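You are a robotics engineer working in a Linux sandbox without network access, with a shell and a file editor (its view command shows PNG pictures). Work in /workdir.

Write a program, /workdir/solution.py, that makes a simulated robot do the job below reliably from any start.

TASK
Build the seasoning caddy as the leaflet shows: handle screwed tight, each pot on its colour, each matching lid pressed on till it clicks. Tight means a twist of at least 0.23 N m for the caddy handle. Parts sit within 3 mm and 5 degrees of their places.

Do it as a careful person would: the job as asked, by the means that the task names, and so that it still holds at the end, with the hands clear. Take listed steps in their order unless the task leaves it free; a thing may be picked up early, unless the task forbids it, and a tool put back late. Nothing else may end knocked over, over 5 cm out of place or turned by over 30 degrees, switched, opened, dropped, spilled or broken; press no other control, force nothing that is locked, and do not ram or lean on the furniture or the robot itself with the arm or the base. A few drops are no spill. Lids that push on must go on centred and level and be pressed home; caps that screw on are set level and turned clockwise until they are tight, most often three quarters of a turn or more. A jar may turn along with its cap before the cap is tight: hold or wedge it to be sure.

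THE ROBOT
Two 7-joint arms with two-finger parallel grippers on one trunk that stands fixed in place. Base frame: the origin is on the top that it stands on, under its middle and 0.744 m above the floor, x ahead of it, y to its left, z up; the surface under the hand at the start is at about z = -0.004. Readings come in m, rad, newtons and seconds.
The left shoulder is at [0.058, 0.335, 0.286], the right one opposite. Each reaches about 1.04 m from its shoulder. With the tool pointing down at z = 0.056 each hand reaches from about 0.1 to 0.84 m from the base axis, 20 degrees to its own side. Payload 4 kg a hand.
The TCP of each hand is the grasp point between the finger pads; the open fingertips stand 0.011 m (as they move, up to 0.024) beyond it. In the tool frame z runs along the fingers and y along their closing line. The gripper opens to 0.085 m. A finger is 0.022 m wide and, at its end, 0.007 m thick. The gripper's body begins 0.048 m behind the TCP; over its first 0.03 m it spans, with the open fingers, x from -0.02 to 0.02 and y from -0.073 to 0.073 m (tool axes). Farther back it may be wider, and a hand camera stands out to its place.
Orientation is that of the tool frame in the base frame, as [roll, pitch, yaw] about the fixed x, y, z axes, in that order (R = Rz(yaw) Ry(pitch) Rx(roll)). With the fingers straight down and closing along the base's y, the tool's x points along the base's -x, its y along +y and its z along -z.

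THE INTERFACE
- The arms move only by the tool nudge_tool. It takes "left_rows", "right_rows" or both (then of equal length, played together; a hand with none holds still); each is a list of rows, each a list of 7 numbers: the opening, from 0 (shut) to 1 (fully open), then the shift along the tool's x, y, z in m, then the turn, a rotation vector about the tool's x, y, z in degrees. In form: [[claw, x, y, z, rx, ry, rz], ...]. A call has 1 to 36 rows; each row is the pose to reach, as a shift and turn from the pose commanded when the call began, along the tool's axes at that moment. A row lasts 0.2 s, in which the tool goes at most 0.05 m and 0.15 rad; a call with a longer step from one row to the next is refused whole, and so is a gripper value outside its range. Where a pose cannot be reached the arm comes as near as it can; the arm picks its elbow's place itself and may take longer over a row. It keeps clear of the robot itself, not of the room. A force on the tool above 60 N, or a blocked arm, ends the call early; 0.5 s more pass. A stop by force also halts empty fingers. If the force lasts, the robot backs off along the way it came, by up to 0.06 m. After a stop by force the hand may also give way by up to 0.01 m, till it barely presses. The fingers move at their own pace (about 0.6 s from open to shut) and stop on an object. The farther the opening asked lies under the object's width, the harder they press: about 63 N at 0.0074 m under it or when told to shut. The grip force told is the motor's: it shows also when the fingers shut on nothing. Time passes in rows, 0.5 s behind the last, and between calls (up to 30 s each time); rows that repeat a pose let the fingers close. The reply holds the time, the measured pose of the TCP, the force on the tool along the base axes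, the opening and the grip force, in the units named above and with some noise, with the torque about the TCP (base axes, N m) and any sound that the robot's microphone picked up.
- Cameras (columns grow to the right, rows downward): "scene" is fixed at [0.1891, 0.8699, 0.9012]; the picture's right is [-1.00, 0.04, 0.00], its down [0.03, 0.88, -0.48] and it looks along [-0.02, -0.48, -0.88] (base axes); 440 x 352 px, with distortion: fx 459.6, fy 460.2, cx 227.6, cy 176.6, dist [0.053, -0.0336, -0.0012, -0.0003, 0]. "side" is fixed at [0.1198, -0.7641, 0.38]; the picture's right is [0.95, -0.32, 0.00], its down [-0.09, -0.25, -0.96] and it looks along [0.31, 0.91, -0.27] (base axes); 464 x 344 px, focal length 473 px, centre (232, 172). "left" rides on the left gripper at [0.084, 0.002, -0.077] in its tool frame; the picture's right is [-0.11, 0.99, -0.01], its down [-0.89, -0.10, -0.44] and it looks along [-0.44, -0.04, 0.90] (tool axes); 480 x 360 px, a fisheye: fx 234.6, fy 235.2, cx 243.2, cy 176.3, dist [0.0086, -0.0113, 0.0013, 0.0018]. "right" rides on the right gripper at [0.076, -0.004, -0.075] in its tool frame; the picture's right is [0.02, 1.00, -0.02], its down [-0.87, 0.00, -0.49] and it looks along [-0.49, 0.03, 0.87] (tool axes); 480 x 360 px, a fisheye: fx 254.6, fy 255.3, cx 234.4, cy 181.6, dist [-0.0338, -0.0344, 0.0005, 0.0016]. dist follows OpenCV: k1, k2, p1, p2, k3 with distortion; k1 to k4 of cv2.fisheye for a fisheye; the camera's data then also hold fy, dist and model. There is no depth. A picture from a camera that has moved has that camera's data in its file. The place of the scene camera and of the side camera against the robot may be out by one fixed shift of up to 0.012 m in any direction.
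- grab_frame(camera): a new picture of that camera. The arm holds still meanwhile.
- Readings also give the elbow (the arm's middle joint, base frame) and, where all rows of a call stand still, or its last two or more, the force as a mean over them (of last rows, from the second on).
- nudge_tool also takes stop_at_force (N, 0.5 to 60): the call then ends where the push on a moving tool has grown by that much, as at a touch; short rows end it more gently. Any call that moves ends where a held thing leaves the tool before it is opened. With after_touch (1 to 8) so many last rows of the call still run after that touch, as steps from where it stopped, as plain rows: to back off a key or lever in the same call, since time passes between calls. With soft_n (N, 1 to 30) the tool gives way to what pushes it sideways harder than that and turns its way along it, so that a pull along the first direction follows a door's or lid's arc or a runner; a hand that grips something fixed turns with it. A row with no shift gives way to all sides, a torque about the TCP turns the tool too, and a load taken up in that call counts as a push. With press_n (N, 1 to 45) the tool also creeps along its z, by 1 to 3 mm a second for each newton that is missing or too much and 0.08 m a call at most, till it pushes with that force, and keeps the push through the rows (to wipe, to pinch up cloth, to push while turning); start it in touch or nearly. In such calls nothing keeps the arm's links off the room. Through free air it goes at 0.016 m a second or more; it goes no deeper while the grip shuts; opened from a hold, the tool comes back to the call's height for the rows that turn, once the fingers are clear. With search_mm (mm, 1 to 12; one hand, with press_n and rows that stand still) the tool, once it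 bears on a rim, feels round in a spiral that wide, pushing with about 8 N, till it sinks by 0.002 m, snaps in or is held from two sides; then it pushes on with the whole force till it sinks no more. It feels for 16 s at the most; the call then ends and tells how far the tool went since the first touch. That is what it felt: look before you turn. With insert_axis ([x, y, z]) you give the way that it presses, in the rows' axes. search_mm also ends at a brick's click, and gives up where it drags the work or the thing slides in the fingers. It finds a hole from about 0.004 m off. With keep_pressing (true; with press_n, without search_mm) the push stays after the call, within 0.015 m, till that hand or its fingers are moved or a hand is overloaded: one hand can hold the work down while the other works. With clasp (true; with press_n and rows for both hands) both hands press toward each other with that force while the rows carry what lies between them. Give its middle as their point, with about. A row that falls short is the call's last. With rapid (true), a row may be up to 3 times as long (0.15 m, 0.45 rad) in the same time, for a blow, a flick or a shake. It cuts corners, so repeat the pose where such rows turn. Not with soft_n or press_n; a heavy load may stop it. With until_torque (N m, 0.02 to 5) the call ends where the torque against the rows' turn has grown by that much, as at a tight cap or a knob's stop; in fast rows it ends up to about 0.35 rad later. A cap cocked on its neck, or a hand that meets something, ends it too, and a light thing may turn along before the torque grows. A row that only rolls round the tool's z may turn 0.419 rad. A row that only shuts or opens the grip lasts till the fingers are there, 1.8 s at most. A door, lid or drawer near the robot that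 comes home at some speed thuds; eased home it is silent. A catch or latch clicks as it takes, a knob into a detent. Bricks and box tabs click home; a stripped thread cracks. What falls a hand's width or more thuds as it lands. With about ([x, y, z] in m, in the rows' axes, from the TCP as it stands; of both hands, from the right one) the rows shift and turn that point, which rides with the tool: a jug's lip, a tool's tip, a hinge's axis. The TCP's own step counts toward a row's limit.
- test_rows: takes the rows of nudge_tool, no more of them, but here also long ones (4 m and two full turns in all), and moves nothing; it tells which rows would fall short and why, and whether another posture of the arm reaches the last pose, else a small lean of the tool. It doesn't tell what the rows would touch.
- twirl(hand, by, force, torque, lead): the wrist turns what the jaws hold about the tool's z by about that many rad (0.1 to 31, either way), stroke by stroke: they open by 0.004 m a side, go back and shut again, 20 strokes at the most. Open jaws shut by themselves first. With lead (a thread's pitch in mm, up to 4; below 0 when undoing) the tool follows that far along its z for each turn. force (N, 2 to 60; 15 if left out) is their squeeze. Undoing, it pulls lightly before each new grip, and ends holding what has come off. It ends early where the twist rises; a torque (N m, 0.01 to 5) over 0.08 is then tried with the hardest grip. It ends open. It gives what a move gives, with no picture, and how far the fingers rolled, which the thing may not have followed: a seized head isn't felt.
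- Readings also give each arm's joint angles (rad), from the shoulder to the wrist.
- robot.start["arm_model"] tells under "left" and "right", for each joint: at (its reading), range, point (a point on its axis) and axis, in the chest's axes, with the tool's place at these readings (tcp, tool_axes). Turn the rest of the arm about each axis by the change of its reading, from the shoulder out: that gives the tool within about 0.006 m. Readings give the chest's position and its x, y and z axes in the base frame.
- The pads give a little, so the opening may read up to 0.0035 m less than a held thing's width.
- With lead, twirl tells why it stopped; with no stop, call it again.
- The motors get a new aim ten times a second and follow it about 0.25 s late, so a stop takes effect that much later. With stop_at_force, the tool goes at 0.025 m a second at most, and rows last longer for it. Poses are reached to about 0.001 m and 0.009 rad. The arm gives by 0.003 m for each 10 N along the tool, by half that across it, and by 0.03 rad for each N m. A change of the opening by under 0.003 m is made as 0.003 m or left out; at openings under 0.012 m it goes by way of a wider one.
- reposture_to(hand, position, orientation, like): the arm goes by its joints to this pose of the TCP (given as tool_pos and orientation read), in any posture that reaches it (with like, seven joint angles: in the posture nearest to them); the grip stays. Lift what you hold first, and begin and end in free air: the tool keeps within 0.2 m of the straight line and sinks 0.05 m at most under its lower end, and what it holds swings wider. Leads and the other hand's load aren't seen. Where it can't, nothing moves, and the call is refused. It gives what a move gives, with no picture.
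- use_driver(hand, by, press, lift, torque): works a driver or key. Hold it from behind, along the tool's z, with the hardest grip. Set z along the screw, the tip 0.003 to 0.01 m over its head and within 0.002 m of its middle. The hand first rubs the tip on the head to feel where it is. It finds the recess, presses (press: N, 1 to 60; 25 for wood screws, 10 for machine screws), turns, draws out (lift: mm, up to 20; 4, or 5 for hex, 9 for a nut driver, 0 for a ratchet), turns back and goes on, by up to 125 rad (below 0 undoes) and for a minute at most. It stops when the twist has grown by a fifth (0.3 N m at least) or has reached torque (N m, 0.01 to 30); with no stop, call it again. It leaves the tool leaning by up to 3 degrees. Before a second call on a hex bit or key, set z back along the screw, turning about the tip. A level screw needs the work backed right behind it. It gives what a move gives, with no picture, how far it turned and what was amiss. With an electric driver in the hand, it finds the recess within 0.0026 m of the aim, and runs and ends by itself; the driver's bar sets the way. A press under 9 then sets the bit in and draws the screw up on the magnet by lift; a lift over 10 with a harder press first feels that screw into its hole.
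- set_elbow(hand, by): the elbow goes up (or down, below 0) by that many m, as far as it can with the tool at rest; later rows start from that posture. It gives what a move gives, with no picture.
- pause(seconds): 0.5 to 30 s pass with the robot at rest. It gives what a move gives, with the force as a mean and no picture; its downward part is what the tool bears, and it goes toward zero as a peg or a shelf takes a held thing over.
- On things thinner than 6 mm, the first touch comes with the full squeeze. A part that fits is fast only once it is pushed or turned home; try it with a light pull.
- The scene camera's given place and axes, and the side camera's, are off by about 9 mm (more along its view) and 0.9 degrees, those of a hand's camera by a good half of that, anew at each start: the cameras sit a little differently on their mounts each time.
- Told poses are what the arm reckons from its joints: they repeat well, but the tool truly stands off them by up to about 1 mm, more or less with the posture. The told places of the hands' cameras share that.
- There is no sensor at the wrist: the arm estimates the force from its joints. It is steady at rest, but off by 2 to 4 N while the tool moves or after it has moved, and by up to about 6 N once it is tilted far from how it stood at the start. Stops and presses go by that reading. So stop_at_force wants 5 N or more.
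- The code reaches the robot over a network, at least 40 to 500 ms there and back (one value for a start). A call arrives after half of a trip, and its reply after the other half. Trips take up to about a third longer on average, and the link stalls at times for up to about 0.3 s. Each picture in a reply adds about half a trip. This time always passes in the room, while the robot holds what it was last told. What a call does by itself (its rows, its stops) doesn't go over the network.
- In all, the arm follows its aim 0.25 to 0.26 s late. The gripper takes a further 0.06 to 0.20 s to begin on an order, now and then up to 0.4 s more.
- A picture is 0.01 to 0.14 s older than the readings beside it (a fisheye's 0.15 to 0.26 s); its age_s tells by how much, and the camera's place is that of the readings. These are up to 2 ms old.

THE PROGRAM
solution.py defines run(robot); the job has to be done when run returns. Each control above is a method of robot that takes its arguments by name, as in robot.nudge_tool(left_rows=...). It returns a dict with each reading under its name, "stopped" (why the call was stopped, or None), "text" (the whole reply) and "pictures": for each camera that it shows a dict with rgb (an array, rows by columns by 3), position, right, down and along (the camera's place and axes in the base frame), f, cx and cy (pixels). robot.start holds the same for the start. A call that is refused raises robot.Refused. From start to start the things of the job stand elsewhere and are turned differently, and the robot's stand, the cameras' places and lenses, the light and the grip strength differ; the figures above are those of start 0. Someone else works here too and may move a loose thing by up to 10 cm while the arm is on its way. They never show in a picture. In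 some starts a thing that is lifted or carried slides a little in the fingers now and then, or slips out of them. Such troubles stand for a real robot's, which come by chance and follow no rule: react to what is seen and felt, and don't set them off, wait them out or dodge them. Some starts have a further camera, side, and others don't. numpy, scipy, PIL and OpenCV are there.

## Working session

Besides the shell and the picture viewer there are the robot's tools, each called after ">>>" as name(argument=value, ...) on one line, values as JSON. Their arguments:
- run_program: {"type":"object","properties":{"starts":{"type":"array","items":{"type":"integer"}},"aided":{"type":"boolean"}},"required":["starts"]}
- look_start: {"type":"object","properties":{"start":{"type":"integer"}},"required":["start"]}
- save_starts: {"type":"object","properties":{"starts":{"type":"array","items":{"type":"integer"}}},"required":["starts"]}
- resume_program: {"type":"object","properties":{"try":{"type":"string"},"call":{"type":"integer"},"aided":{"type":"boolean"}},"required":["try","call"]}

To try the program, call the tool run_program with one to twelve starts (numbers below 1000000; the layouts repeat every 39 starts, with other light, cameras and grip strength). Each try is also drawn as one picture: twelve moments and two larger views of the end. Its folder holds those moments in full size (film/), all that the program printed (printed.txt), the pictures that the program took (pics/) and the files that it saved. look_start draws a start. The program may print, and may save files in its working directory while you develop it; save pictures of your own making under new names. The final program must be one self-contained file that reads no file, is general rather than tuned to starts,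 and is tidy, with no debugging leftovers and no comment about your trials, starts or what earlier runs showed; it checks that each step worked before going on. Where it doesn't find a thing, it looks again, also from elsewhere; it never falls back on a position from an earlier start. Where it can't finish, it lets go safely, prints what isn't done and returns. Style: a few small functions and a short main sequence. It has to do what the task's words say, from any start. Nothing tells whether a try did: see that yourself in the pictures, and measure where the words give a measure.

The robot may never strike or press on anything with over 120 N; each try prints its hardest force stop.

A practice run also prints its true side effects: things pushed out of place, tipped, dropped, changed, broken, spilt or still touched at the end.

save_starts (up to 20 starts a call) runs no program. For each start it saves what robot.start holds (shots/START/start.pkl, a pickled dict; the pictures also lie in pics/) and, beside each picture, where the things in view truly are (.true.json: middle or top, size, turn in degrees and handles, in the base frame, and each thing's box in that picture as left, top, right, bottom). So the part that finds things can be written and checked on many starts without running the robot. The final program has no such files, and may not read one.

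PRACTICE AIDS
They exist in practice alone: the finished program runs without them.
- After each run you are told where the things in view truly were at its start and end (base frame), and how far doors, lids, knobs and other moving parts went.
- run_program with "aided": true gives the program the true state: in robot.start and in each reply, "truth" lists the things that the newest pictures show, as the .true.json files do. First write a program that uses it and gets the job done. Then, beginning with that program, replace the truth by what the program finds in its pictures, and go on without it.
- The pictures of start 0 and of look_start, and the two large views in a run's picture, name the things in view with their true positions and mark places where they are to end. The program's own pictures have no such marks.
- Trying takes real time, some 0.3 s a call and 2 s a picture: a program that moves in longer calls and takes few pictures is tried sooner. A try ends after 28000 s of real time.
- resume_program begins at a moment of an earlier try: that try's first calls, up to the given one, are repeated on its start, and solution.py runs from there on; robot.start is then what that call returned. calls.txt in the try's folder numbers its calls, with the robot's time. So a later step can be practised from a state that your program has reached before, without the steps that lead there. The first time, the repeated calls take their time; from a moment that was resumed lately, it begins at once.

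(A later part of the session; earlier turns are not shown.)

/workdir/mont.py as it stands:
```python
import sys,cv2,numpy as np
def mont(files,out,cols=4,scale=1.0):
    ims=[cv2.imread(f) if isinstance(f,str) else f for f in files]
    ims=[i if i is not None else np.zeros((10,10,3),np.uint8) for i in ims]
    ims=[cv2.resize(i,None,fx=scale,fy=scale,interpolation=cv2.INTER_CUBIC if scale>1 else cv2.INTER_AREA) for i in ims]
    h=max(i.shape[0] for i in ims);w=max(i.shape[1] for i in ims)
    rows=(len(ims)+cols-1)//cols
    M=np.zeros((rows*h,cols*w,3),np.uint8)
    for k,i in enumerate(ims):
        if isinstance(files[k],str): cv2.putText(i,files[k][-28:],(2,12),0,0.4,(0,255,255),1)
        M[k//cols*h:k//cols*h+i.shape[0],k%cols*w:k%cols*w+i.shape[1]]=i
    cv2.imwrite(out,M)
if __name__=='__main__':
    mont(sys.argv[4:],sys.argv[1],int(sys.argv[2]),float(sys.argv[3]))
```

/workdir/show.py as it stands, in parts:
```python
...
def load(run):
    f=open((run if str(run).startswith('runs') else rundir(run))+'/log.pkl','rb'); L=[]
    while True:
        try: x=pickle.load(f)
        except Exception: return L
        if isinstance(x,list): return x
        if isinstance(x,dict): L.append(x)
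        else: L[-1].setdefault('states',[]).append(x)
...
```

>>> run_program(starts=[88,89,90,91,92,93,94,95,96,97])

```text
start 88: the program ran to its end; ended at 1505 s after 766 calls; force stops 0; side effects: none; picture: runs/021_start88/film.png
truly, at the start (base frame, m): caddy base middle [0.298, 0.287, 0.049], turned -98.0 degrees; wooden spacer middle [0.242, 0.052, 0.02], turned -23.0 degrees; four hole plate middle [0.357, 0.04, 0.019], turned -7.0 degrees; green seasoning pot middle [0.427, 0.39, 0.038], turned -74.0 degrees; white seasoning pot middle [0.241, 0.658, 0.028], turned -21.0 degrees; yellow seasoning pot middle [0.445, 0.476, 0.038], turned -30.0 degrees; red seasoning pot middle [0.164, 0.417, 0.028], turned 28.0 degrees; caddy handle middle [0.176, 0.103, 0.015], turned 168.0 degrees; green pot lid middle [0.139, -0.012, 0.011], turned -130.0 degrees; white pot lid middle [0.154, 0.337, 0.011], turned -9.0 degrees; yellow pot lid middle [0.408, 0.591, 0.021], turned 146.0 degrees; red pot lid middle [0.441, 0.22, 0.021], turned 49.0 degrees; caddy leaflet middle [0.559, -0.143, 0.12], turned -89.0 degrees; bamboo board middle [0.319, 0.279, 0.001], turned -91.0 degrees
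truly, at the end (base frame, m): caddy base middle [0.298, 0.288, 0.049], turned -97.0 degrees; wooden spacer middle [0.298, 0.288, 0.038], turned -93.0 degrees; four hole plate middle [0.298, 0.288, 0.064], turned 83.0 degrees; green seasoning pot middle [0.264, 0.328, 0.053], turned 18.0 degrees; white seasoning pot middle [0.258, 0.257, 0.053], turned -177.0 degrees; yellow seasoning pot middle [0.33, 0.248, 0.053], turned -113.0 degrees; red seasoning pot middle [0.337, 0.319, 0.053], turned 25.0 degrees; caddy handle middle [0.298, 0.288, 0.114], turned -51.0 degrees; green pot lid middle [0.264, 0.328, 0.093], turned -63.0 degrees; white pot lid middle [0.258, 0.257, 0.093], turned -124.0 degrees; yellow pot lid middle [0.33, 0.248, 0.093], turned -21.0 degrees; red pot lid middle [0.337, 0.319, 0.093], turned -2.0 degrees; bamboo board middle [0.321, 0.279, 0.001], turned -91.0 degrees; tea towel middle [0.271, -0.302, 0.016], its own corners [[0.306, -0.22, 0.006], [0.378, -0.349, 0.003], [0.247, -0.329, 0.044], [0.212, -0.195, -0.004]], 27% lying open
The spacer: it has been moved.
The caddy is built.
real 1575 cpu 101 MB 259

start 89: the program ran to its end; ended at 2027 s after 807 calls; force stops 0; side effects: none; picture: runs/021_start89/film.png
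truly, at the start (base frame, m): caddy base middle [0.341, -0.227, 0.05], turned -80.0 degrees; wooden spacer middle [0.276, -0.346, 0.019], turned -59.0 degrees; four hole plate middle [0.442, -0.479, 0.017], turned -179.0 degrees; green seasoning pot middle [0.492, -0.314, 0.038], turned 33.0 degrees; white seasoning pot middle [0.295, 0.079, 0.038], turned -56.0 degrees; yellow seasoning pot middle [0.45, -0.031, 0.038], turned 13.0 degrees; red seasoning pot middle [0.177, -0.033, 0.027], turned -125.0 degrees; caddy handle middle [0.106, -0.111, 0.009], turned -168.0 degrees; green pot lid middle [0.303, -0.432, 0.02], turned -3.0 degrees; white pot lid middle [0.403, -0.356, 0.02], turned 88.0 degrees; yellow pot lid middle [0.209, 0.124, 0.009], turned -157.0 degrees; red pot lid middle [0.329, -0.612, 0.009], turned 23.0 degrees; bamboo board middle [0.374, -0.229, -0.001], turned -85.0 degrees; caddy leaflet middle [0.683, -0.667, 0.132], turned -87.0 degrees; tea towel middle [0.384, -0.813, 0.014], its own corners [[0.411, -0.727, 0.004], [0.496, -0.849, 0.001], [0.364, -0.842, 0.042], [0.315, -0.713, -0.005]], 27% lying open
truly, at the end (base frame, m): caddy base middle [0.343, -0.228, 0.05], turned -79.0 degrees; wooden spacer middle [0.343, -0.227, 0.038], turned -140.0 degrees; four hole plate middle [0.343, -0.228, 0.064], turned -170.0 degrees; green seasoning pot middle [0.298, -0.197, 0.053], turned -109.0 degrees; white seasoning pot middle [0.312, -0.273, 0.053], turned -57.0 degrees; yellow seasoning pot middle [0.388, -0.258, 0.053], turned 142.0 degrees; red seasoning pot middle [0.374, -0.183, 0.053], turned -153.0 degrees; caddy handle middle [0.343, -0.228, 0.117], turned 179.0 degrees; green pot lid middle [0.298, -0.197, 0.095], turned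 70.0 degrees; white pot lid middle [0.312, -0.273, 0.095], turned 176.0 degrees; yellow pot lid middle [0.388, -0.258, 0.095], turned -124.0 degrees; red pot lid middle [0.374, -0.183, 0.095], turned -21.0 degrees; bamboo board middle [0.375, -0.229, -0.001], turned -85.0 degrees; yellow t-shirt middle [0.3, 0.335, 0.026], its own corners (two of the hem, then the upper outer ends) [[0.311, 0.256, -0.005], [0.296, 0.327, -0.005], [0.394, 0.391, -0.005], [0.227, 0.274, -0.005]], the middle of its top edge [0.315, 0.42, -0.001], 21% lying open
The caddy is built.
real 2008 cpu 99 MB 262

start 90: the program ran to its end; ended at 1641 s after 753 calls; force stops 0; side effects: none; picture: runs/021_start90/film.png
truly, at the start (base frame, m): caddy base middle [0.317, 0.211, 0.052], turned -99.0 degrees; wooden spacer middle [0.17, 0.266, 0.012], turned 54.0 degrees; four hole plate middle [0.382, 0.027, 0.022], turned 2.0 degrees; yellow seasoning pot middle [0.46, 0.369, 0.041], turned 13.0 degrees; white seasoning pot middle [0.374, 0.449, 0.041], turned 156.0 degrees; red seasoning pot middle [0.176, 0.386, 0.03], turned 28.0 degrees; green seasoning pot middle [0.403, 0.536, 0.041], turned -8.0 degrees; caddy handle middle [0.181, 0.049, 0.013], turned 171.0 degrees; yellow pot lid middle [0.312, 0.58, 0.014], turned 174.0 degrees; white pot lid middle [0.303, 0.44, 0.024], turned 161.0 degrees; red pot lid middle [0.181, -0.082, 0.014], turned 72.0 degrees; green pot lid middle [0.484, 0.167, 0.02], turned 56.0 degrees; bamboo board middle [0.339, 0.208, 0.004], turned -89.0 degrees; yellow t-shirt middle [0.314, 0.784, 0.031], its own corners (two of the hem, then the upper outer ends) [[0.318, 0.705, 0.0], [0.31, 0.777, 0.0], [0.413, 0.833, 0.0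], [0.237, 0.73, 0.0]], the middle of its top edge [0.337, 0.868, 0.004], 21% lying open; caddy leaflet middle [0.592, -0.246, 0.13], turned -91.0 degrees
truly, at the end (base frame, m): caddy base middle [0.318, 0.211, 0.052], turned -100.0 degrees; wooden spacer middle [0.318, 0.211, 0.041], turned 92.0 degrees; four hole plate middle [0.318, 0.211, 0.066], turned 79.0 degrees; yellow seasoning pot middle [0.29, 0.253, 0.055], turned -152.0 degrees; white seasoning pot middle [0.275, 0.182, 0.055], turned -18.0 degrees; red seasoning pot middle [0.347, 0.169, 0.055], turned -104.0 degrees; green seasoning pot middle [0.359, 0.239, 0.055], turned -9.0 degrees; caddy handle middle [0.318, 0.211, 0.116], turned -112.0 degrees; yellow pot lid middle [0.29, 0.253, 0.095], turned 138.0 degrees; white pot lid middle [0.275, 0.182, 0.095], turned -107.0 degrees; red pot lid middle [0.347, 0.169, 0.095], turned 110.0 degrees; green pot lid middle [0.359, 0.239, 0.095], turned -126.0 degrees; bamboo board middle [0.341, 0.206, 0.004], turned -89.0 degrees; tea towel middle [0.298, -0.366, 0.019], its own corners [[0.332, -0.283, 0.01], [0.406, -0.412, 0.006], [0.275, -0.393, 0.047], [0.238, -0.26, 0.0]], 27% lying open
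The caddy is built.
real 1657 cpu 83 MB 263

start 91: the program ran to its end; ended at 1568 s after 766 calls; force stops 0; side effects: none; picture: runs/021_start91/film.png
truly, at the start (base frame, m): caddy base middle [0.362, 0.098, 0.044], turned -105.0 degrees; wooden spacer middle [0.353, 0.245, 0.014], turned -142.0 degrees; four hole plate middle [0.378, -0.166, 0.013], turned 10.0 degrees; yellow seasoning pot middle [0.308, 0.43, 0.033], turned 137.0 degrees; white seasoning pot middle [0.465, 0.479, 0.022], turned -111.0 degrees; red seasoning pot middle [0.242, 0.343, 0.022], turned 64.0 degrees; green seasoning pot middle [0.469, 0.388, 0.033], turned -135.0 degrees; caddy handle middle [0.229, 0.075, 0.01], turned -143.0 degrees; yellow pot lid middle [0.533, 0.289, 0.012], turned 74.0 degrees; white pot lid middle [0.219, 0.139, 0.005], turned -7.0 degrees; red pot lid middle [0.243, -0.231, 0.013], turned 152.0 degrees; green pot lid middle [0.521, 0.176, 0.012], turned -162.0 degrees; bamboo board middle [0.376, 0.109, -0.004], turned -95.0 degrees; yellow t-shirt middle [0.399, 0.678, 0.022], its own corners (two of the hem, then the upper outer ends) [[0.396, 0.598, -0.008], [0.394, 0.671, -0.008], [0.501, 0.718, -0.009], [0.317, 0.63, -0.009]], the middle of its top edge [0.429, 0.759, -0.005], 21% lying open; caddy leaflet middle [0.595, -0.344, 0.125], turned -94.0 degrees
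truly, at the end (base frame, m): caddy base middle [0.353, 0.096, 0.044], turned -92.0 degrees; wooden spacer middle [0.353, 0.096, 0.033], turned 155.0 degrees; four hole plate middle [0.353, 0.097, 0.059], turned -3.0 degrees; yellow seasoning pot middle [0.319, 0.135, 0.047], turned -80.0 degrees; white seasoning pot middle [0.315, 0.061, 0.047], turned -173.0 degrees; red seasoning pot middle [0.388, 0.057, 0.047], turned -7.0 degrees; green seasoning pot middle [0.392, 0.131, 0.047], turned -55.0 degrees; caddy handle middle [0.353, 0.096, 0.109], turned 129.0 degrees; yellow pot lid middle [0.319, 0.135, 0.088], turned -169.0 degrees; white pot lid middle [0.315, 0.061, 0.088], turned 68.0 degrees; red pot lid middle [0.388, 0.057, 0.088], turned 78.0 degrees; green pot lid middle [0.392, 0.131, 0.088], turned 32.0 degrees; bamboo board middle [0.378, 0.109, -0.004], turned -95.0 degrees
The caddy is built.
real 1644 cpu 86 MB 286

start 92: the program ran to its end; ended at 1594 s after 743 calls; force stops 0; side effects: none; picture: runs/021_start92/film.png
truly, at the start (base frame, m): caddy base middle [0.297, 0.329, 0.047], turned -78.0 degrees; wooden spacer middle [0.185, 0.239, 0.008], turned -104.0 degrees; four hole plate middle [0.36, 0.019, 0.018], turned -36.0 degrees; red seasoning pot middle [0.18, 0.488, 0.025], turned -48.0 degrees; white seasoning pot middle [0.303, 0.599, 0.036], turned 160.0 degrees; green seasoning pot middle [0.275, 0.686, 0.025], turned -132.0 degrees; yellow seasoning pot middle [0.175, 0.659, 0.025], turned -26.0 degrees; caddy handle middle [0.323, 0.209, 0.02], turned 20.0 degrees; red pot lid middle [0.209, -0.037, 0.01], turned 10.0 degrees; white pot lid middle [0.312, 0.456, 0.02], turned -83.0 degrees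; green pot lid middle [0.454, 0.43, 0.02], turned 18.0 degrees; yellow pot lid middle [0.43, 0.498, 0.02], turned 3.0 degrees; caddy leaflet middle [0.618, -0.136, 0.133], turned -87.0 degrees; bamboo board middle [0.346, 0.318, 0.001], turned -88.0 degrees; tea towel middle [0.33, -0.265, 0.016], its own corners [[0.361, -0.181, 0.007], [0.44, -0.307, 0.003], [0.308, -0.293, 0.044], [0.266, -0.162, -0.003]], 27% lying open; yellow t-shirt middle [0.297, 0.885, 0.028], its own corners (two of the hem, then the upper outer ends) [[0.305, 0.806, -0.003], [0.293, 0.878, -0.003], [0.394, 0.937, -0.003], [0.222, 0.827, -0.003]], the middle of its top edge [0.317, 0.969, 0.001], 21% lying open
truly, at the end (base frame, m): caddy base middle [0.298, 0.328, 0.047], turned -79.0 degrees; wooden spacer middle [0.299, 0.328, 0.036], turned -140.0 degrees; four hole plate middle [0.298, 0.328, 0.06], turned -80.0 degrees; red seasoning pot middle [0.258, 0.355, 0.049], turned -13.0 degrees; white seasoning pot middle [0.27, 0.288, 0.049], turned 143.0 degrees; green seasoning pot middle [0.339, 0.299, 0.049], turned -158.0 degrees; yellow seasoning pot middle [0.326, 0.367, 0.049], turned -75.0 degrees; caddy handle middle [0.298, 0.328, 0.106], turned -6.0 degrees; red pot lid middle [0.258, 0.355, 0.087], turned 67.0 degrees; white pot lid middle [0.27, 0.288, 0.087], turned -176.0 degrees; green pot lid middle [0.339, 0.299, 0.087], turned 41.0 degrees; yellow pot lid middle [0.326, 0.367, 0.087], turned 125.0 degrees; bamboo board middle [0.348, 0.318, 0.001], turned -88.0 degrees; tea towel middle [0.33, -0.265, 0.016], its own corners [[0.361, -0.181, 0.007], [0.44, -0.307, 0.003], [0.308, -0.293, 0.044], [0.266, -0.162, -0.003]], 27% lying open
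The caddy is built.
real 1670 cpu 79 MB 262

start 93: the program ran to its end; ended at 1770 s after 933 calls; force stops 0; side effects: none; picture: runs/021_start93/film.png
truly, at the start (base frame, m): caddy base middle [0.298, -0.167, 0.041], turned -101.0 degrees; wooden spacer middle [0.234, -0.061, 0.014], turned 99.0 degrees; four hole plate middle [0.38, -0.475, 0.013], turned 10.0 degrees; red seasoning pot middle [0.228, 0.083, 0.031], turned 31.0 degrees; white seasoning pot middle [0.259, 0.209, 0.02], turned -115.0 degrees; green seasoning pot middle [0.465, 0.061, 0.031], turned 28.0 degrees; yellow seasoning pot middle [0.414, -0.04, 0.031], turned -18.0 degrees; caddy handle middle [0.203, -0.375, 0.01], turned 161.0 degrees; red pot lid middle [0.426, -0.358, 0.015], turned -124.0 degrees; white pot lid middle [0.157, -0.12, 0.005], turned -31.0 degrees; green pot lid middle [0.235, -0.539, 0.005], turned 130.0 degrees; yellow pot lid middle [0.344, 0.147, 0.015], turned -80.0 degrees; caddy leaflet middle [0.595, -0.615, 0.131], turned -93.0 degrees; bamboo board middle [0.335, -0.175, -0.003], turned -92.0 degrees
truly, at the end (base frame, m): caddy base middle [0.287, -0.17, 0.041], turned -103.0 degrees; four hole plate middle [0.287, -0.17, 0.054], turned 77.0 degrees; red seasoning pot middle [0.262, -0.131, 0.044], turned -177.0 degrees; white seasoning pot middle [0.247, -0.196, 0.044], turned -43.0 degrees; green seasoning pot middle [0.311, -0.208, 0.045], turned 28.0 degrees; yellow seasoning pot middle [0.326, -0.145, 0.044], turned -63.0 degrees; caddy handle middle [0.287, -0.17, 0.099], turned -147.0 degrees; red pot lid middle [0.262, -0.131, 0.08], turned 175.0 degrees; white pot lid middle [0.247, -0.196, 0.08],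 turned 9.0 degrees; green pot lid middle [0.314, -0.209, 0.082], turned 133.0 degrees; yellow pot lid middle [0.326, -0.145, 0.08], turned 64.0 degrees; bamboo board middle [0.336, -0.177, -0.003], turned -92.0 degrees; tea towel middle [0.28, -0.756, 0.012], its own corners [[0.317, -0.674, 0.002], [0.387, -0.805, -0.001], [0.256, -0.783, 0.04], [0.222, -0.649, -0.008]], 27% lying open
The yellow pot: it slipped out of the fingers.
The caddy is built.
real 1852 cpu 133 MB 275

start 94: the program ran to its end; ended at 1514 s after 793 calls; force stops 0; side effects: none; picture: runs/021_start94/film.png
truly, at the start (base frame, m): caddy base middle [0.27, 0.091, 0.048], turned -94.0 degrees; wooden spacer middle [0.216, -0.069, 0.02], turned 40.0 degrees; four hole plate middle [0.315, -0.162, 0.019], turned -175.0 degrees; red seasoning pot middle [0.157, 0.307, 0.026], turned 55.0 degrees; white seasoning pot middle [0.302, 0.481, 0.026], turned -68.0 degrees; yellow seasoning pot middle [0.302, 0.376, 0.037], turned -88.0 degrees; green seasoning pot middle [0.413, 0.285, 0.037], turned -173.0 degrees; caddy handle middle [0.136, -0.114, 0.015], turned 119.0 degrees; red pot lid middle [0.186, -0.252, 0.013], turned 138.0 degrees; white pot lid middle [0.151, -0.025, 0.018], turned -98.0 degrees; yellow pot lid middle [0.406, 0.36, 0.022], turned -42.0 degrees; green pot lid middle [0.436, 0.025, 0.017], turned -37.0 degrees; bamboo board middle [0.3, 0.108, 0.003], turned -94.0 degrees; yellow t-shirt middle [0.306, 0.646, 0.029], its own corners (two of the hem, then the upper outer ends) [[0.306, 0.567, -0.001], [0.302, 0.64, -0.001], [0.407, 0.69, -0.002], [0.226, 0.596, -0.002]], the middle of its top edge [0.333, 0.729, 0.002], 21% lying open
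truly, at the end (base frame, m): caddy base middle [0.27, 0.091, 0.048], turned -94.0 degrees; wooden spacer middle [0.27, 0.091, 0.037], turned -35.0 degrees; four hole plate middle [0.27, 0.091, 0.061], turned -95.0 degrees; red seasoning pot middle [0.24, 0.126, 0.05], turned 149.0 degrees; white seasoning pot middle [0.233, 0.061, 0.05], turned 159.0 degrees; yellow seasoning pot middle [0.3, 0.055, 0.05], turned -50.0 degrees; green seasoning pot middle [0.305, 0.121, 0.05], turned -115.0 degrees; caddy handle middle [0.27, 0.091, 0.107], turned -104.0 degrees; red pot lid middle [0.24, 0.126, 0.088], turned 157.0 degrees; white pot lid middle [0.233, 0.061, 0.088], turned 175.0 degrees; yellow pot lid middle [0.3, 0.055, 0.088], turned -14.0 degrees; green pot lid middle [0.305, 0.121, 0.088], turned -69.0 degrees; bamboo board middle [0.301, 0.109, 0.003], turned -95.0 degrees; tea towel middle [0.235, -0.502, 0.018], its own corners [[0.274, -0.421, 0.008], [0.341, -0.553, 0.005], [0.211, -0.528, 0.046], [0.181, -0.393, -0.002]], 27% lying open
The caddy is built.
real 1620 cpu 85 MB 261

start 95: the program ran to its end; ended at 1914 s after 830 calls; force stops 0; side effects: none; picture: runs/021_start95/film.png
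truly, at the start (base frame, m): caddy base middle [0.347, -0.18, 0.047], turned -95.0 degrees; wooden spacer middle [0.205, -0.269, 0.008], turned 96.0 degrees; four hole plate middle [0.412, -0.482, 0.018], turned -111.0 degrees; red seasoning pot middle [0.245, 0.062, 0.036], turned 122.0 degrees; white seasoning pot middle [0.39, 0.114, 0.036], turned -2.0 degrees; yellow seasoning pot middle [0.371, 0.203, 0.026], turned 141.0 degrees; green seasoning pot middle [0.274, 0.213, 0.026], turned 115.0 degrees; caddy handle middle [0.249, -0.329, 0.019], turned 75.0 degrees; red pot lid middle [0.244, -0.527, 0.01], turned -90.0 degrees; white pot lid middle [0.239, -0.051, 0.02], turned 154.0 degrees; yellow pot lid middle [0.19, 0.168, 0.01], turned -112.0 degrees; green pot lid middle [0.44, -0.018, 0.02], turned 176.0 degrees; bamboo board middle [0.356, -0.169, 0.001], turned -86.0 degrees; yellow t-shirt middle [0.29, 0.396, 0.028], its own corners (two of the hem, then the upper outer ends) [[0.3, 0.317, -0.003], [0.286, 0.388, -0.003], [0.385, 0.451, -0.003], [0.217, 0.336, -0.003]], the middle of its top edge [0.307, 0.481, 0.001], 21% lying open; caddy leaflet middle [0.652, -0.556, 0.126], turned -82.0 degrees
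truly, at the end (base frame, m): caddy base middle [0.349, -0.18, 0.047], turned -95.0 degrees; wooden spacer middle [0.349, -0.18, 0.036], turned 78.0 degrees; four hole plate middle [0.349, -0.181, 0.06], turned -95.0 degrees; red seasoning pot middle [0.318, -0.144, 0.05], turned 119.0 degrees; white seasoning pot middle [0.311, -0.213, 0.05], turned 112.0 degrees; yellow seasoning pot middle [0.381, -0.217, 0.05], turned 147.0 degrees; green seasoning pot middle [0.387, -0.15, 0.05], turned 174.0 degrees; caddy handle middle [0.349, -0.18, 0.107], turned 132.0 degrees; red pot lid middle [0.318, -0.144, 0.088], turned 72.0 degrees; white pot lid middle [0.311, -0.213, 0.088], turned 33.0 degrees; yellow pot lid middle [0.381, -0.217, 0.088], turned 124.0 degrees; green pot lid middle [0.387, -0.15, 0.088], turned 168.0 degrees; bamboo board middle [0.359, -0.168, 0.001], turned -86.0 degrees; yellow t-shirt middle [0.29, 0.396, 0.028], its own corners (two of the hem, then the upper outer ends) [[0.3, 0.317, -0.003], [0.286, 0.388, -0.003], [0.385, 0.451, -0.003], [0.217, 0.336, -0.003]], the middle of its top edge [0.307, 0.481, 0.001], 21% lying open; caddy leaflet middle [0.652, -0.556, 0.126], turned -82.0 degrees
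The green lid: it slipped out of the fingers.
The caddy is built.
real 1933 cpu 85 MB 260

start 96: the program ran to its end; ended at 1612 s after 751 calls; force stops 0; side effects: none; picture: runs/021_start96/film.png
truly, at the start (base frame, m): caddy base middle [0.328, 0.319, 0.054], turned -107.0 degrees; wooden spacer middle [0.264, 0.135, 0.024], turned -112.0 degrees; four hole plate middle [0.401, 0.028, 0.023], turned 82.0 degrees; red seasoning pot middle [0.21, 0.429, 0.031], turned -161.0 degrees; white seasoning pot middle [0.508, 0.471, 0.042], turned 24.0 degrees; green seasoning pot middle [0.497, 0.246, 0.042], turned -67.0 degrees; yellow seasoning pot middle [0.312, 0.583, 0.042], turned -77.0 degrees; caddy handle middle [0.233, 0.174, 0.019], turned 109.0 degrees; red pot lid middle [0.229, -0.057, 0.02], turned -86.0 degrees; white pot lid middle [0.381, 0.164, 0.026], turned 79.0 degrees; green pot lid middle [0.307, 0.483, 0.026], turned 144.0 degrees; yellow pot lid middle [0.314, 0.667, 0.015], turned -90.0 degrees; yellow t-shirt middle [0.403, 0.857, 0.032], its own corners (two of the hem, then the upper outer ends) [[0.399, 0.778, 0.001], [0.398, 0.851, 0.001], [0.506, 0.896, 0.001], [0.321, 0.811, 0.001]], the middle of its top edge [0.434, 0.938, 0.005], 21% lying open; bamboo board middle [0.372, 0.289, 0.005], turned -96.0 degrees; caddy leaflet middle [0.599, -0.162, 0.139], turned -97.0 degrees
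truly, at the end (base frame, m): caddy base middle [0.329, 0.319, 0.054], turned -107.0 degrees; wooden spacer middle [0.329, 0.319, 0.042], turned 67.0 degrees; four hole plate middle [0.329, 0.319, 0.068], turned -108.0 degrees; red seasoning pot middle [0.305, 0.365, 0.057], turned -109.0 degrees; white seasoning pot middle [0.283, 0.296, 0.057], turned -76.0 degrees; green seasoning pot middle [0.354, 0.273, 0.057], turned 158.0 degrees; yellow seasoning pot middle [0.376, 0.342, 0.057], turned -23.0 degrees; caddy handle middle [0.329, 0.319, 0.118], turned 41.0 degrees; red pot lid middle [0.305, 0.365, 0.097], turned 101.0 degrees; white pot lid middle [0.283, 0.296, 0.097], turned -177.0 degrees; green pot lid middle [0.354, 0.273, 0.097], turned 111.0 degrees; yellow pot lid middle [0.376, 0.342, 0.097], turned -19.0 degrees; bamboo board middle [0.374, 0.289, 0.005], turned -96.0 degrees
The caddy is built.
real 1671 cpu 96 MB 271

start 97: the program ran to its end; ended at 1819 s after 845 calls; force stops 0; side effects: none; picture: runs/021_start97/film.png
truly, at the start (base frame, m): caddy base middle [0.285, 0.327, 0.048], turned -75.0 degrees; wooden spacer middle [0.262, 0.103, 0.02], turned 134.0 degrees; four hole plate middle [0.377, 0.08, 0.019], turned 97.0 degrees; yellow seasoning pot middle [0.479, 0.418, 0.027], turned -36.0 degrees; white seasoning pot middle [0.37, 0.63, 0.037], turned -30.0 degrees; red seasoning pot middle [0.269, 0.505, 0.037], turned -103.0 degrees; green seasoning pot middle [0.353, 0.5, 0.037], turned -133.0 degrees; caddy handle middle [0.186, 0.184, 0.015], turned 118.0 degrees; yellow pot lid middle [0.209, 0.698, 0.011], turned -111.0 degrees; white pot lid middle [0.196, 0.441, 0.021], turned 147.0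 degrees; red pot lid middle [0.196, -0.046, 0.011], turned 64.0 degrees; green pot lid middle [0.347, 0.189, 0.021], turned -100.0 degrees; caddy leaflet middle [0.607, -0.08, 0.135], turned -87.0 degrees; bamboo board middle [0.321, 0.313, 0.002], turned -87.0 degrees; yellow t-shirt middle [0.265, 0.89, 0.028], its own corners (two of the hem, then the upper outer ends) [[0.274, 0.811, -0.002], [0.262, 0.883, -0.002], [0.361, 0.944, -0.002], [0.191, 0.831, -0.002]], the middle of its top edge [0.283, 0.975, 0.001], 21% lying open; tea towel middle [0.318, -0.259, 0.017], its own corners [[0.348, -0.174, 0.007], [0.429, -0.298, 0.004], [0.297, -0.288, 0.045], [0.252, -0.157, -0.003]], 27% lying open
truly, at the end (base frame, m): caddy base middle [0.285, 0.327, 0.048], turned -70.0 degrees; wooden spacer middle [0.286, 0.327, 0.037], turned -133.0 degrees; four hole plate middle [0.286, 0.327, 0.061], turned -161.0 degrees; yellow seasoning pot middle [0.24, 0.348, 0.051], turned -13.0 degrees; white seasoning pot middle [0.265, 0.283, 0.051], turned 107.0 degrees; red seasoning pot middle [0.33, 0.306, 0.051], turned 60.0 degrees; green seasoning pot middle [0.307, 0.372, 0.051], turned 56.0 degrees; caddy handle middle [0.285, 0.327, 0.109], turned 39.0 degrees; yellow pot lid middle [0.24, 0.348, 0.089], turned 169.0 degrees; white pot lid middle [0.265, 0.283, 0.089], turned 27.0 degrees; red pot lid middle [0.33, 0.306, 0.089], turned 16.0 degrees; green pot lid middle [0.307, 0.372, 0.089], turned 169.0 degrees; bamboo board middle [0.323, 0.312, 0.002], turned -87.0 degrees
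The handle: it has been moved.
The caddy is built.
real 1830 cpu 125 MB 262
```

```bash
cd /workdir && grep -v '^   #' runs/021_start93/dbg.txt | grep -v 'caddy base\|twist' | cut -c1-170 | sed -n 45,140p; ls runs/021_start93 runs/021_start93/film
```

```text
STROKE 160 False [-0.3 -0.2 -3. ] 
STROKE 159 False [ 0.3 -0.1 -2.6] 
STROKE 159 False [-0.2 -0.5 -3. ] 
STROKE 159 False [-0.6  0.3 -3. ] 
STROKE 159 False [-0.4 -0.4 -3.1] 
STROKE 159 False [ 1.1 -0.9 -2.2] 
STROKE 67 True [ 0.2 -2.3  0.1] []
* SEAT handle pic62 [ 0.2979 -0.1684  0.0991] tilt0.3  0.64 [-0.1 -0.5 -0.5]
* refind green pot pic64 [0.4648 0.0616 0.0336] tilt0.0  0.43
* SOUGHT green pot pic64 [0.4651 0.0603 0.0307] tilt0.0  0.6
PLAN green pot right 0.7 0.0 0.0 50 True
* refind green pot pic66 [0.4654 0.0601 0.0313] tilt0.0  0.55
PLAN green pot right 0.7 0.0 0.0 50 True
* approach green pot pic67 [0.4651 0.0599 0.0316] tilt0.0  0.82
* in hand green pot pic68 [ 0.3208 -0.2089  0.2287] tilt0.3  0.75 foot moved [-0.4  0.8 -0.5] [0.2 0.  0. ]
* in hand green pot pic69 [ 0.3206 -0.2101  0.0922] tilt0.3  0.76 foot moved [-0.1  0.1 -0.2] [-0.1 -0.1 -0. ]
LOWER [0.5 0.2 0.2]
* SEAT green pot pic71 [ 0.3216 -0.2099  0.0444] tilt0.1  0.77 [ 0.1  0.1 -0.1]
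* refind red pot pic73 [0.2273 0.0839 0.033 ] tilt0.0  0.41
* SOUGHT red pot pic73 [0.2275 0.0812 0.0314] tilt0.0  0.63
PLAN red pot left 1.5 0.0 0.0 50 True
* refind red pot pic75 [0.2277 0.0812 0.032 ] tilt0.0  0.72
PLAN red pot left 1.5 0.0 0.0 50 True
* approach red pot pic76 [0.228  0.0813 0.0323] tilt0.0  0.87
* in hand red pot pic77 [ 0.2752 -0.1276  0.2284] tilt0.6  0.88 foot moved [-0.8  0.6  0. ] [ 0.1 -0.5  0. ]
* in hand red pot pic78 [ 0.2761 -0.1266  0.0909] tilt0.0  0.7 foot moved [ 0.2 -0.  -0. ] [-0.1 -0.  -0. ]
LOWER [-0.4  0.4  0.7]
* SEAT red pot pic80 [ 0.2759 -0.1258  0.0448] tilt0.5  0.84 [0.5 1.1 0.2]
* refind yellow pot pic82 [ 0.4137 -0.0398  0.0312] tilt0.0  0.51
PLAN yellow pot right 1.7 0.0 0.0 50 True
* approach yellow pot pic83 [ 0.4137 -0.0399  0.0312] tilt0.0  0.49
The yellow pot: it slipped out of the fingers.
* refind yellow pot pic85 [ 0.417  -0.037   0.2277] tilt0.0  0.06
* SOUGHT yellow pot pic85 [ 0.384  -0.0951  0.0326] tilt70.0  0.5
PLAN yellow pot right 15.9 29.0 60.0 50 True
* refind yellow pot pic87 [ 0.3848 -0.0955  0.0341] tilt69.3  0.5
PLAN yellow pot right 15.2 29.0 60.0 50 True
* approach yellow pot pic88 [ 0.3847 -0.0956  0.0344] tilt69.4  0.76
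* in hand yellow pot pic89 [ 0.3532 -0.138   0.2285] tilt29.3  0.81 foot moved [0.2 0.3 0.2] [ 0.1 -0.1 -0.1]
* caddy SOUGHT base pic89 [ 0.2873 -0.1692  0.0416] tilt0.0  0.72
* in hand yellow pot pic90 [ 0.327  -0.1446  0.0905] tilt0.2  0.83 foot moved [-0.2  0.  -0.1] [ 0.1  0.  -0.1]
LOWER [0.2 0.4 1.7]
* SEAT yellow pot pic92 [ 0.3248 -0.1449  0.0454] tilt0.4  0.84 [-1.7 -0.6  1. ]
* refind white pot pic94 [0.2584 0.2102 0.0221] tilt0.0  0.43
PLAN white pot right 2.4 0.0 0.0 50 True
* approach white pot pic95 [0.2584 0.21   0.0219] tilt0.0  0.66
* in hand white pot pic96 [ 0.2471 -0.1947  0.2285] tilt0.7  0.8 foot moved [0.  0.2 0. ] [-0.1 -0.6 -0. ]
* in hand white pot pic97 [ 0.2468 -0.1951  0.0908] tilt0.2  0.58 foot moved [-0.1  0.  -0.2] [ 0. -0.  0.]
LOWER [-0.3  0.1  0.9]
* SEAT white pot pic99 [ 0.2476 -0.194   0.0457] tilt0.7  0.8 [0.9 0.3 1.4]
* refind green lid pic101 [ 0.2353 -0.5383  0.0059] tilt0.0  0.73
PLAN green lid right 1.0 5.0 5.0 25 True
* approach green lid pic102 [ 0.2352 -0.5383  0.006 ] tilt0.0  0.78
* in hand green lid pic103 [ 0.3118 -0.21    0.2338] tilt2.1  0.65 foot moved [-0.2  0.5 -0.3] [-0.1  0.1  0. ]
* in hand green lid pic104 [ 0.3121 -0.2097  0.1017] tilt0.2  0.6 foot moved [ 0.2  0.2 -0.1] [-0.   0.1  0. ]
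LOWER [0.7 0.2 5.1]
* caddy SOUGHT base pic106 [ 0.2858 -0.1689  0.041 ] tilt0.0  0.7
* SEAT green lid pic106 [ 0.313  -0.2088  0.0832] tilt2.3  0.75 [1.6 0.  3.1]
* refind red lid pic108 [ 0.4258 -0.3572  0.0163] tilt0.0  0.8
PLAN red lid right 1.8 5.0 5.0 25 True
* approach red lid pic109 [ 0.4258 -0.3572  0.0163] tilt0.0  0.71
* in hand red lid pic110 [ 0.2618 -0.1277  0.2327] tilt2.0  0.72 foot moved [0.9 0.5 0.8] [-0.1 -0.3  0. ]
* in hand red lid pic111 [ 0.2616 -0.1291  0.1008] tilt0.3  0.76 foot moved [0.  0.2 0.2] [-0.   0.1  0. ]
LOWER [-0.1  0.5  9. ]
LOWER [0.7 0.9 3.7]
* SEAT red lid pic113 [ 0.2618 -0.1308  0.0816] tilt1.0  0.83 [ 0.6 -1.5  1.4]
* refind yellow lid pic115 [0.3436 0.1483 0.0175] tilt0.0  0.63
PLAN yellow lid left 0.7 0.0 0.0 25 True
* approach yellow lid pic116 [0.3437 0.1471 0.0181] tilt0.0  0.82
* in hand yellow lid pic117 [ 0.3267 -0.1437  0.234 ] tilt0.4  0.66 foot moved [ 1.  -0.   0.6] [-0.  -0.2 -0. ]
* in hand yellow lid pic118 [ 0.3248 -0.1428  0.1011] tilt0.6  0.66 foot moved [-0.4  0.3 -0.3] [-0.1 -0.4 -0. ]
LOWER [-0.6  0.1  2.4]
* SEAT yellow lid pic120 [ 0.3253 -0.1443  0.0814] tilt1.0  0.82 [ 0.3 -1.3  1.3]
* refind white lid pic122 [ 0.156  -0.1191  0.0059] tilt0.0  0.77
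PLAN white lid left 0.8 0.0 0.0 25 True
* approach white lid pic123 [ 0.1561 -0.1193  0.0059] tilt0.0  0.79
* in hand white lid pic124 [ 0.2467 -0.1934  0.2355] tilt0.3  0.75 foot moved [ 1.   0.2 -1.1] [-0. -0. -0.]
* in hand white lid pic125 [ 0.2464 -0.1933  0.1009] tilt0.3  0.52 foot moved [-0.2  0.2 -0. ] [-0.  -0.1 -0. ]
LOWER [-0.2 -0.6  2.2]
* SEAT white lid pic127 [ 0.2454 -0.1947  0.0817] tilt1.3  0.8 [-0.3 -1.1  1.6]
The caddy is built.
real 1852 cpu 133 MB 275
runs/021_start93:
calls.txt
dbg.txt
film
film.png
log.pkl
pics
printed.txt
solution.py

runs/021_start93/film:
00_0s.png
01_61s.png
02_99s.png
03_168s.png
04_274s.png
05_403s.png
06_627s.png
07_826s.png
08_1020s.png
09_1262s.png
10_1485s.png
11_1770s.png
```

View /workdir/runs/021_start93/film.png

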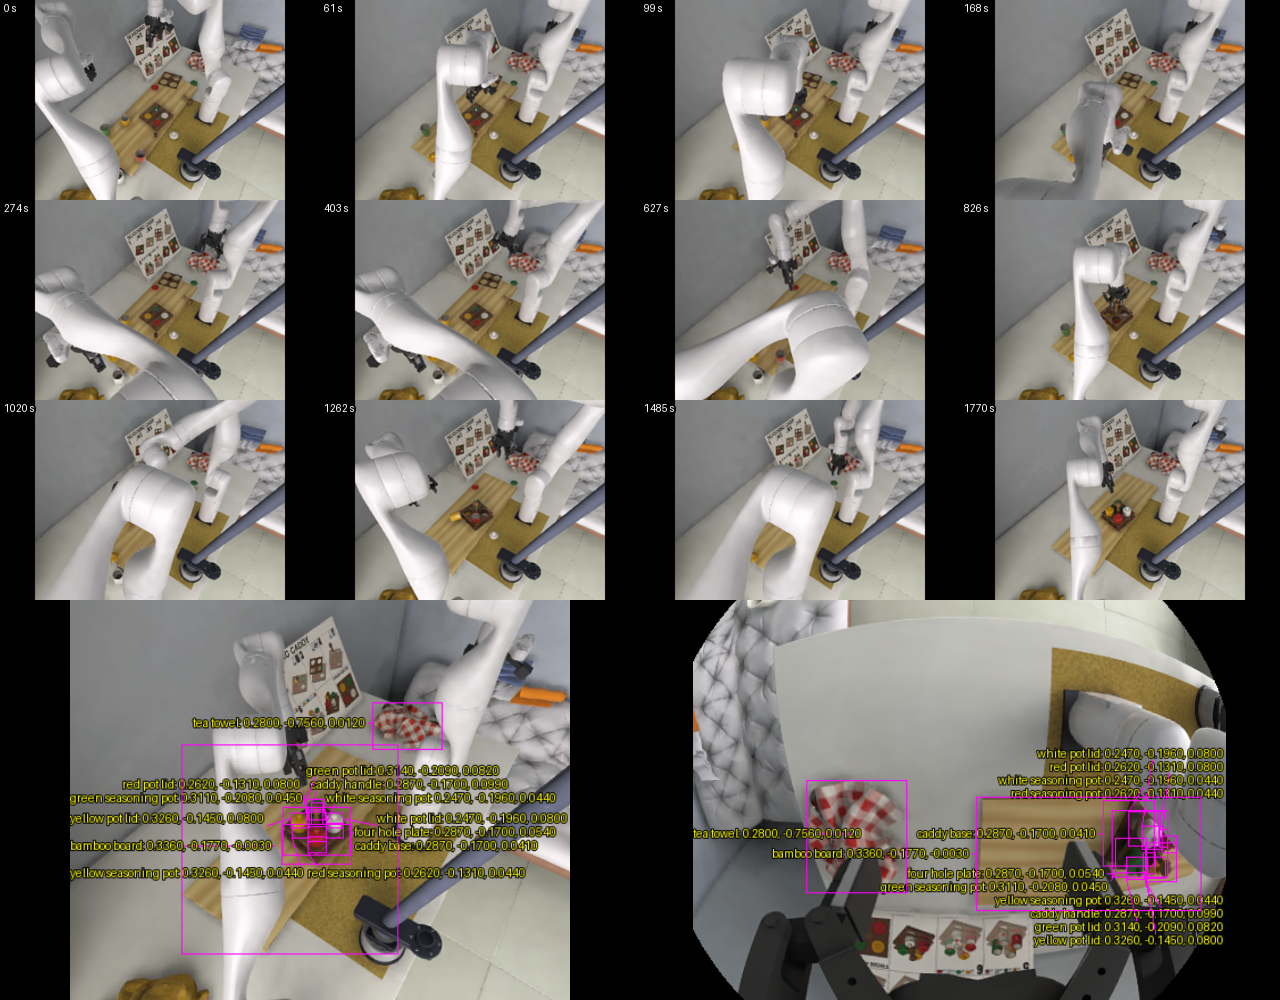

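```bash
cd /workdir && cat show.py; awk '/pic 103 /,/pic 105 /' runs/021_start93/dbg.txt | cut -c1-420 | sed 's/ q\[[^]]*\]//'; python3 - <<'E'
import pickle,cv2,numpy as np
f=open('runs/021_start93/log.pkl','rb');P=[]
while 1:
    try:o=pickle.load(f)
    except EOFError:break
    if isinstance(o,dict):P.append(o)
ims=[]
for i in [70,71,91,92,98,99,105,106,112,113,126,127]:
    p=P[i]['pic'];R=np.array([p['right'],p['down'],p['along']]);c=np.array([0.311,-0.208,0.06]) if i>80 else np.array([0.3216,-0.21,0.06])
    x,y,z=R@(c-p['position']);r=np.hypot(x,y);t=np.arctan2(r,z);u=int(p['cx']+p['f']*t*x/r);v=int(p['cy']+p['f']*t*y/r)
    im=np.pad(p['rgb'],((60,60),(60,60),(0,0)))[v:v+120,u:u+120]
    im=cv2.resize(im,None,fx=3,fy=3,interpolation=cv2.INTER_CUBIC);cv2.putText(im,str(i),(5,20),0,0.7,(255,255,0),2);ims.append(im)
cv2.imwrite('v/a.png',np.vstack([np.hstack(ims[k:k+4]) for k in (0,4,8)])[...,::-1])
E
```

```text
import pickle,cv2,sys,glob
from mont import mont
def rundir(run):
    a,_,b=str(run).partition('_'); return sorted(glob.glob(f'runs/{int(a):03d}_start{b or "*"}'))[0]
def load(run):
    f=open((run if str(run).startswith('runs') else rundir(run))+'/log.pkl','rb'); L=[]
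    while True:
        try: x=pickle.load(f)
        except Exception: return L
        if isinstance(x,list): return x
        if isinstance(x,dict): L.append(x)
        else: L[-1].setdefault('states',[]).append(x)
if __name__=='__main__':
    L=load(sys.argv[1]); sc=float(sys.argv[2]); idx=eval(sys.argv[3]) if len(sys.argv)>3 else range(len(L))
    ims=[]
    for i in idx:
        im=cv2.rotate(L[i]['pic']['rgb'][...,::-1],cv2.ROTATE_180) if L[i]['pic'].get('model')=='fisheye' else L[i]['pic']['rgb'][...,::-1].copy()
        cv2.putText(im,f"{i} {L[i]['tag']}",(2,12),0,0.45,(0,255,255),1); ims.append(im)
    print(len(L))
    mont(ims,'v/a.png',int(round(4/sc)),sc)
   #770 pic 103 right
* in hand green lid pic103 [ 0.3118 -0.21    0.2338] tilt2.1  0.65 foot moved [-0.2  0.5 -0.3] [-0.1  0.1  0. ]
* caddy base pic103 [ 0.2867 -0.1692  0.0413] tilt0.0  0.66
   #771 nudge r 6 t1505 p[0.3142, -0.211, 0.1279] F[-0.3, 0.8, -1.3] T[-0.07, -0.04, -0.01] w0.0156 g42.4  
   #772 nudge r 1 t1506 p[0.314, -0.2111, 0.128] F[-0.3, 0.8, -1.2] T[-0.05, -0.05, 0.01] w0.0156 g42.0  
   #773 pic 104 right
* in hand green lid pic104 [ 0.3121 -0.2097  0.1017] tilt0.2  0.6 foot moved [ 0.2  0.2 -0.1] [-0.   0.1  0. ]
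* caddy base pic104 [ 0.2865 -0.1695  0.0412] tilt0.0  0.65
   #774 nudge r 1 t1507 p[0.314, -0.211, 0.128] F[-0.2, 0.8, -1.3] T[-0.07, -0.04, 0.0] w0.0156 g41.5  
   #775 nudge r 14 t1510 p[0.3143, -0.2104, 0.1118] F[-0.3, 0.2, 1.4] T[-0.11, -0.04, 0.25] w0.0156 g41.5 {'stop_at_force': 8} ["stopped in row 11 (right hand): the force on the tool changed by as much as was asked; the commanded pose now lies on the row's line, as far along as "]
LOWER [0.7 0.2 5.1]
   #776 nudge r 10 t1513 p[0.3151, -0.2112, 0.1094] F[-1.2, -1.8, 21.7] T[-0.25, 0.31, 0.09] w0.0156 g41.9 {'press_n': 20, 'insert_axis': [0.0889, 0.0056, 0.996]} ['heard: snap']
   #777 nudge r 2 t1514 p[0.3144, -0.2111, 0.1096] F[0.4, -0.8, 0.7] T[-0.14, 0.04, 0.09] w0.0156 g41.9  
   #778 nudge r 1 t1515 p[0.3143, -0.2111, 0.1095] F[-0.1, 0.0, -0.6] T[-0.08, 0.01, 0.08] w0.0281 g0.1  
   #779 nudge r 4 t1516 p[0.3145, -0.2111, 0.1403] F[0.0, 0.1, -1.7] T[-0.09, 0.06, 0.01] w0.0281 g0.0  
   #780 nudge r 4 t1519 p[0.3152, -0.2107, 0.2593] F[0.7, 0.4, -1.4] T[0.01, -0.01, 0.15] w0.0281 g0.2  
   #781 repos r 0 t1520 p[0.3499, -0.1398, 0.2598] F[0.4, 1.5, -1.4] T[-0.2, -0.2, 0.32] w0.0281 g0.0  
   #782 nudge r 2 t1522 p[0.3498, -0.1407, 0.1999] F[-0.9, 0.1, -0.7] T[-0.07, -0.18, 0.31] w0.0281 g0.0  
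   #783 nudge r 1 t1523 p[0.3497, -0.1406, 0.2] F[-0.5, 0.6, -1.2] T[-0.19, -0.06, 0.2] w0.0851 g0.1  
   #784 pic 105 right
```

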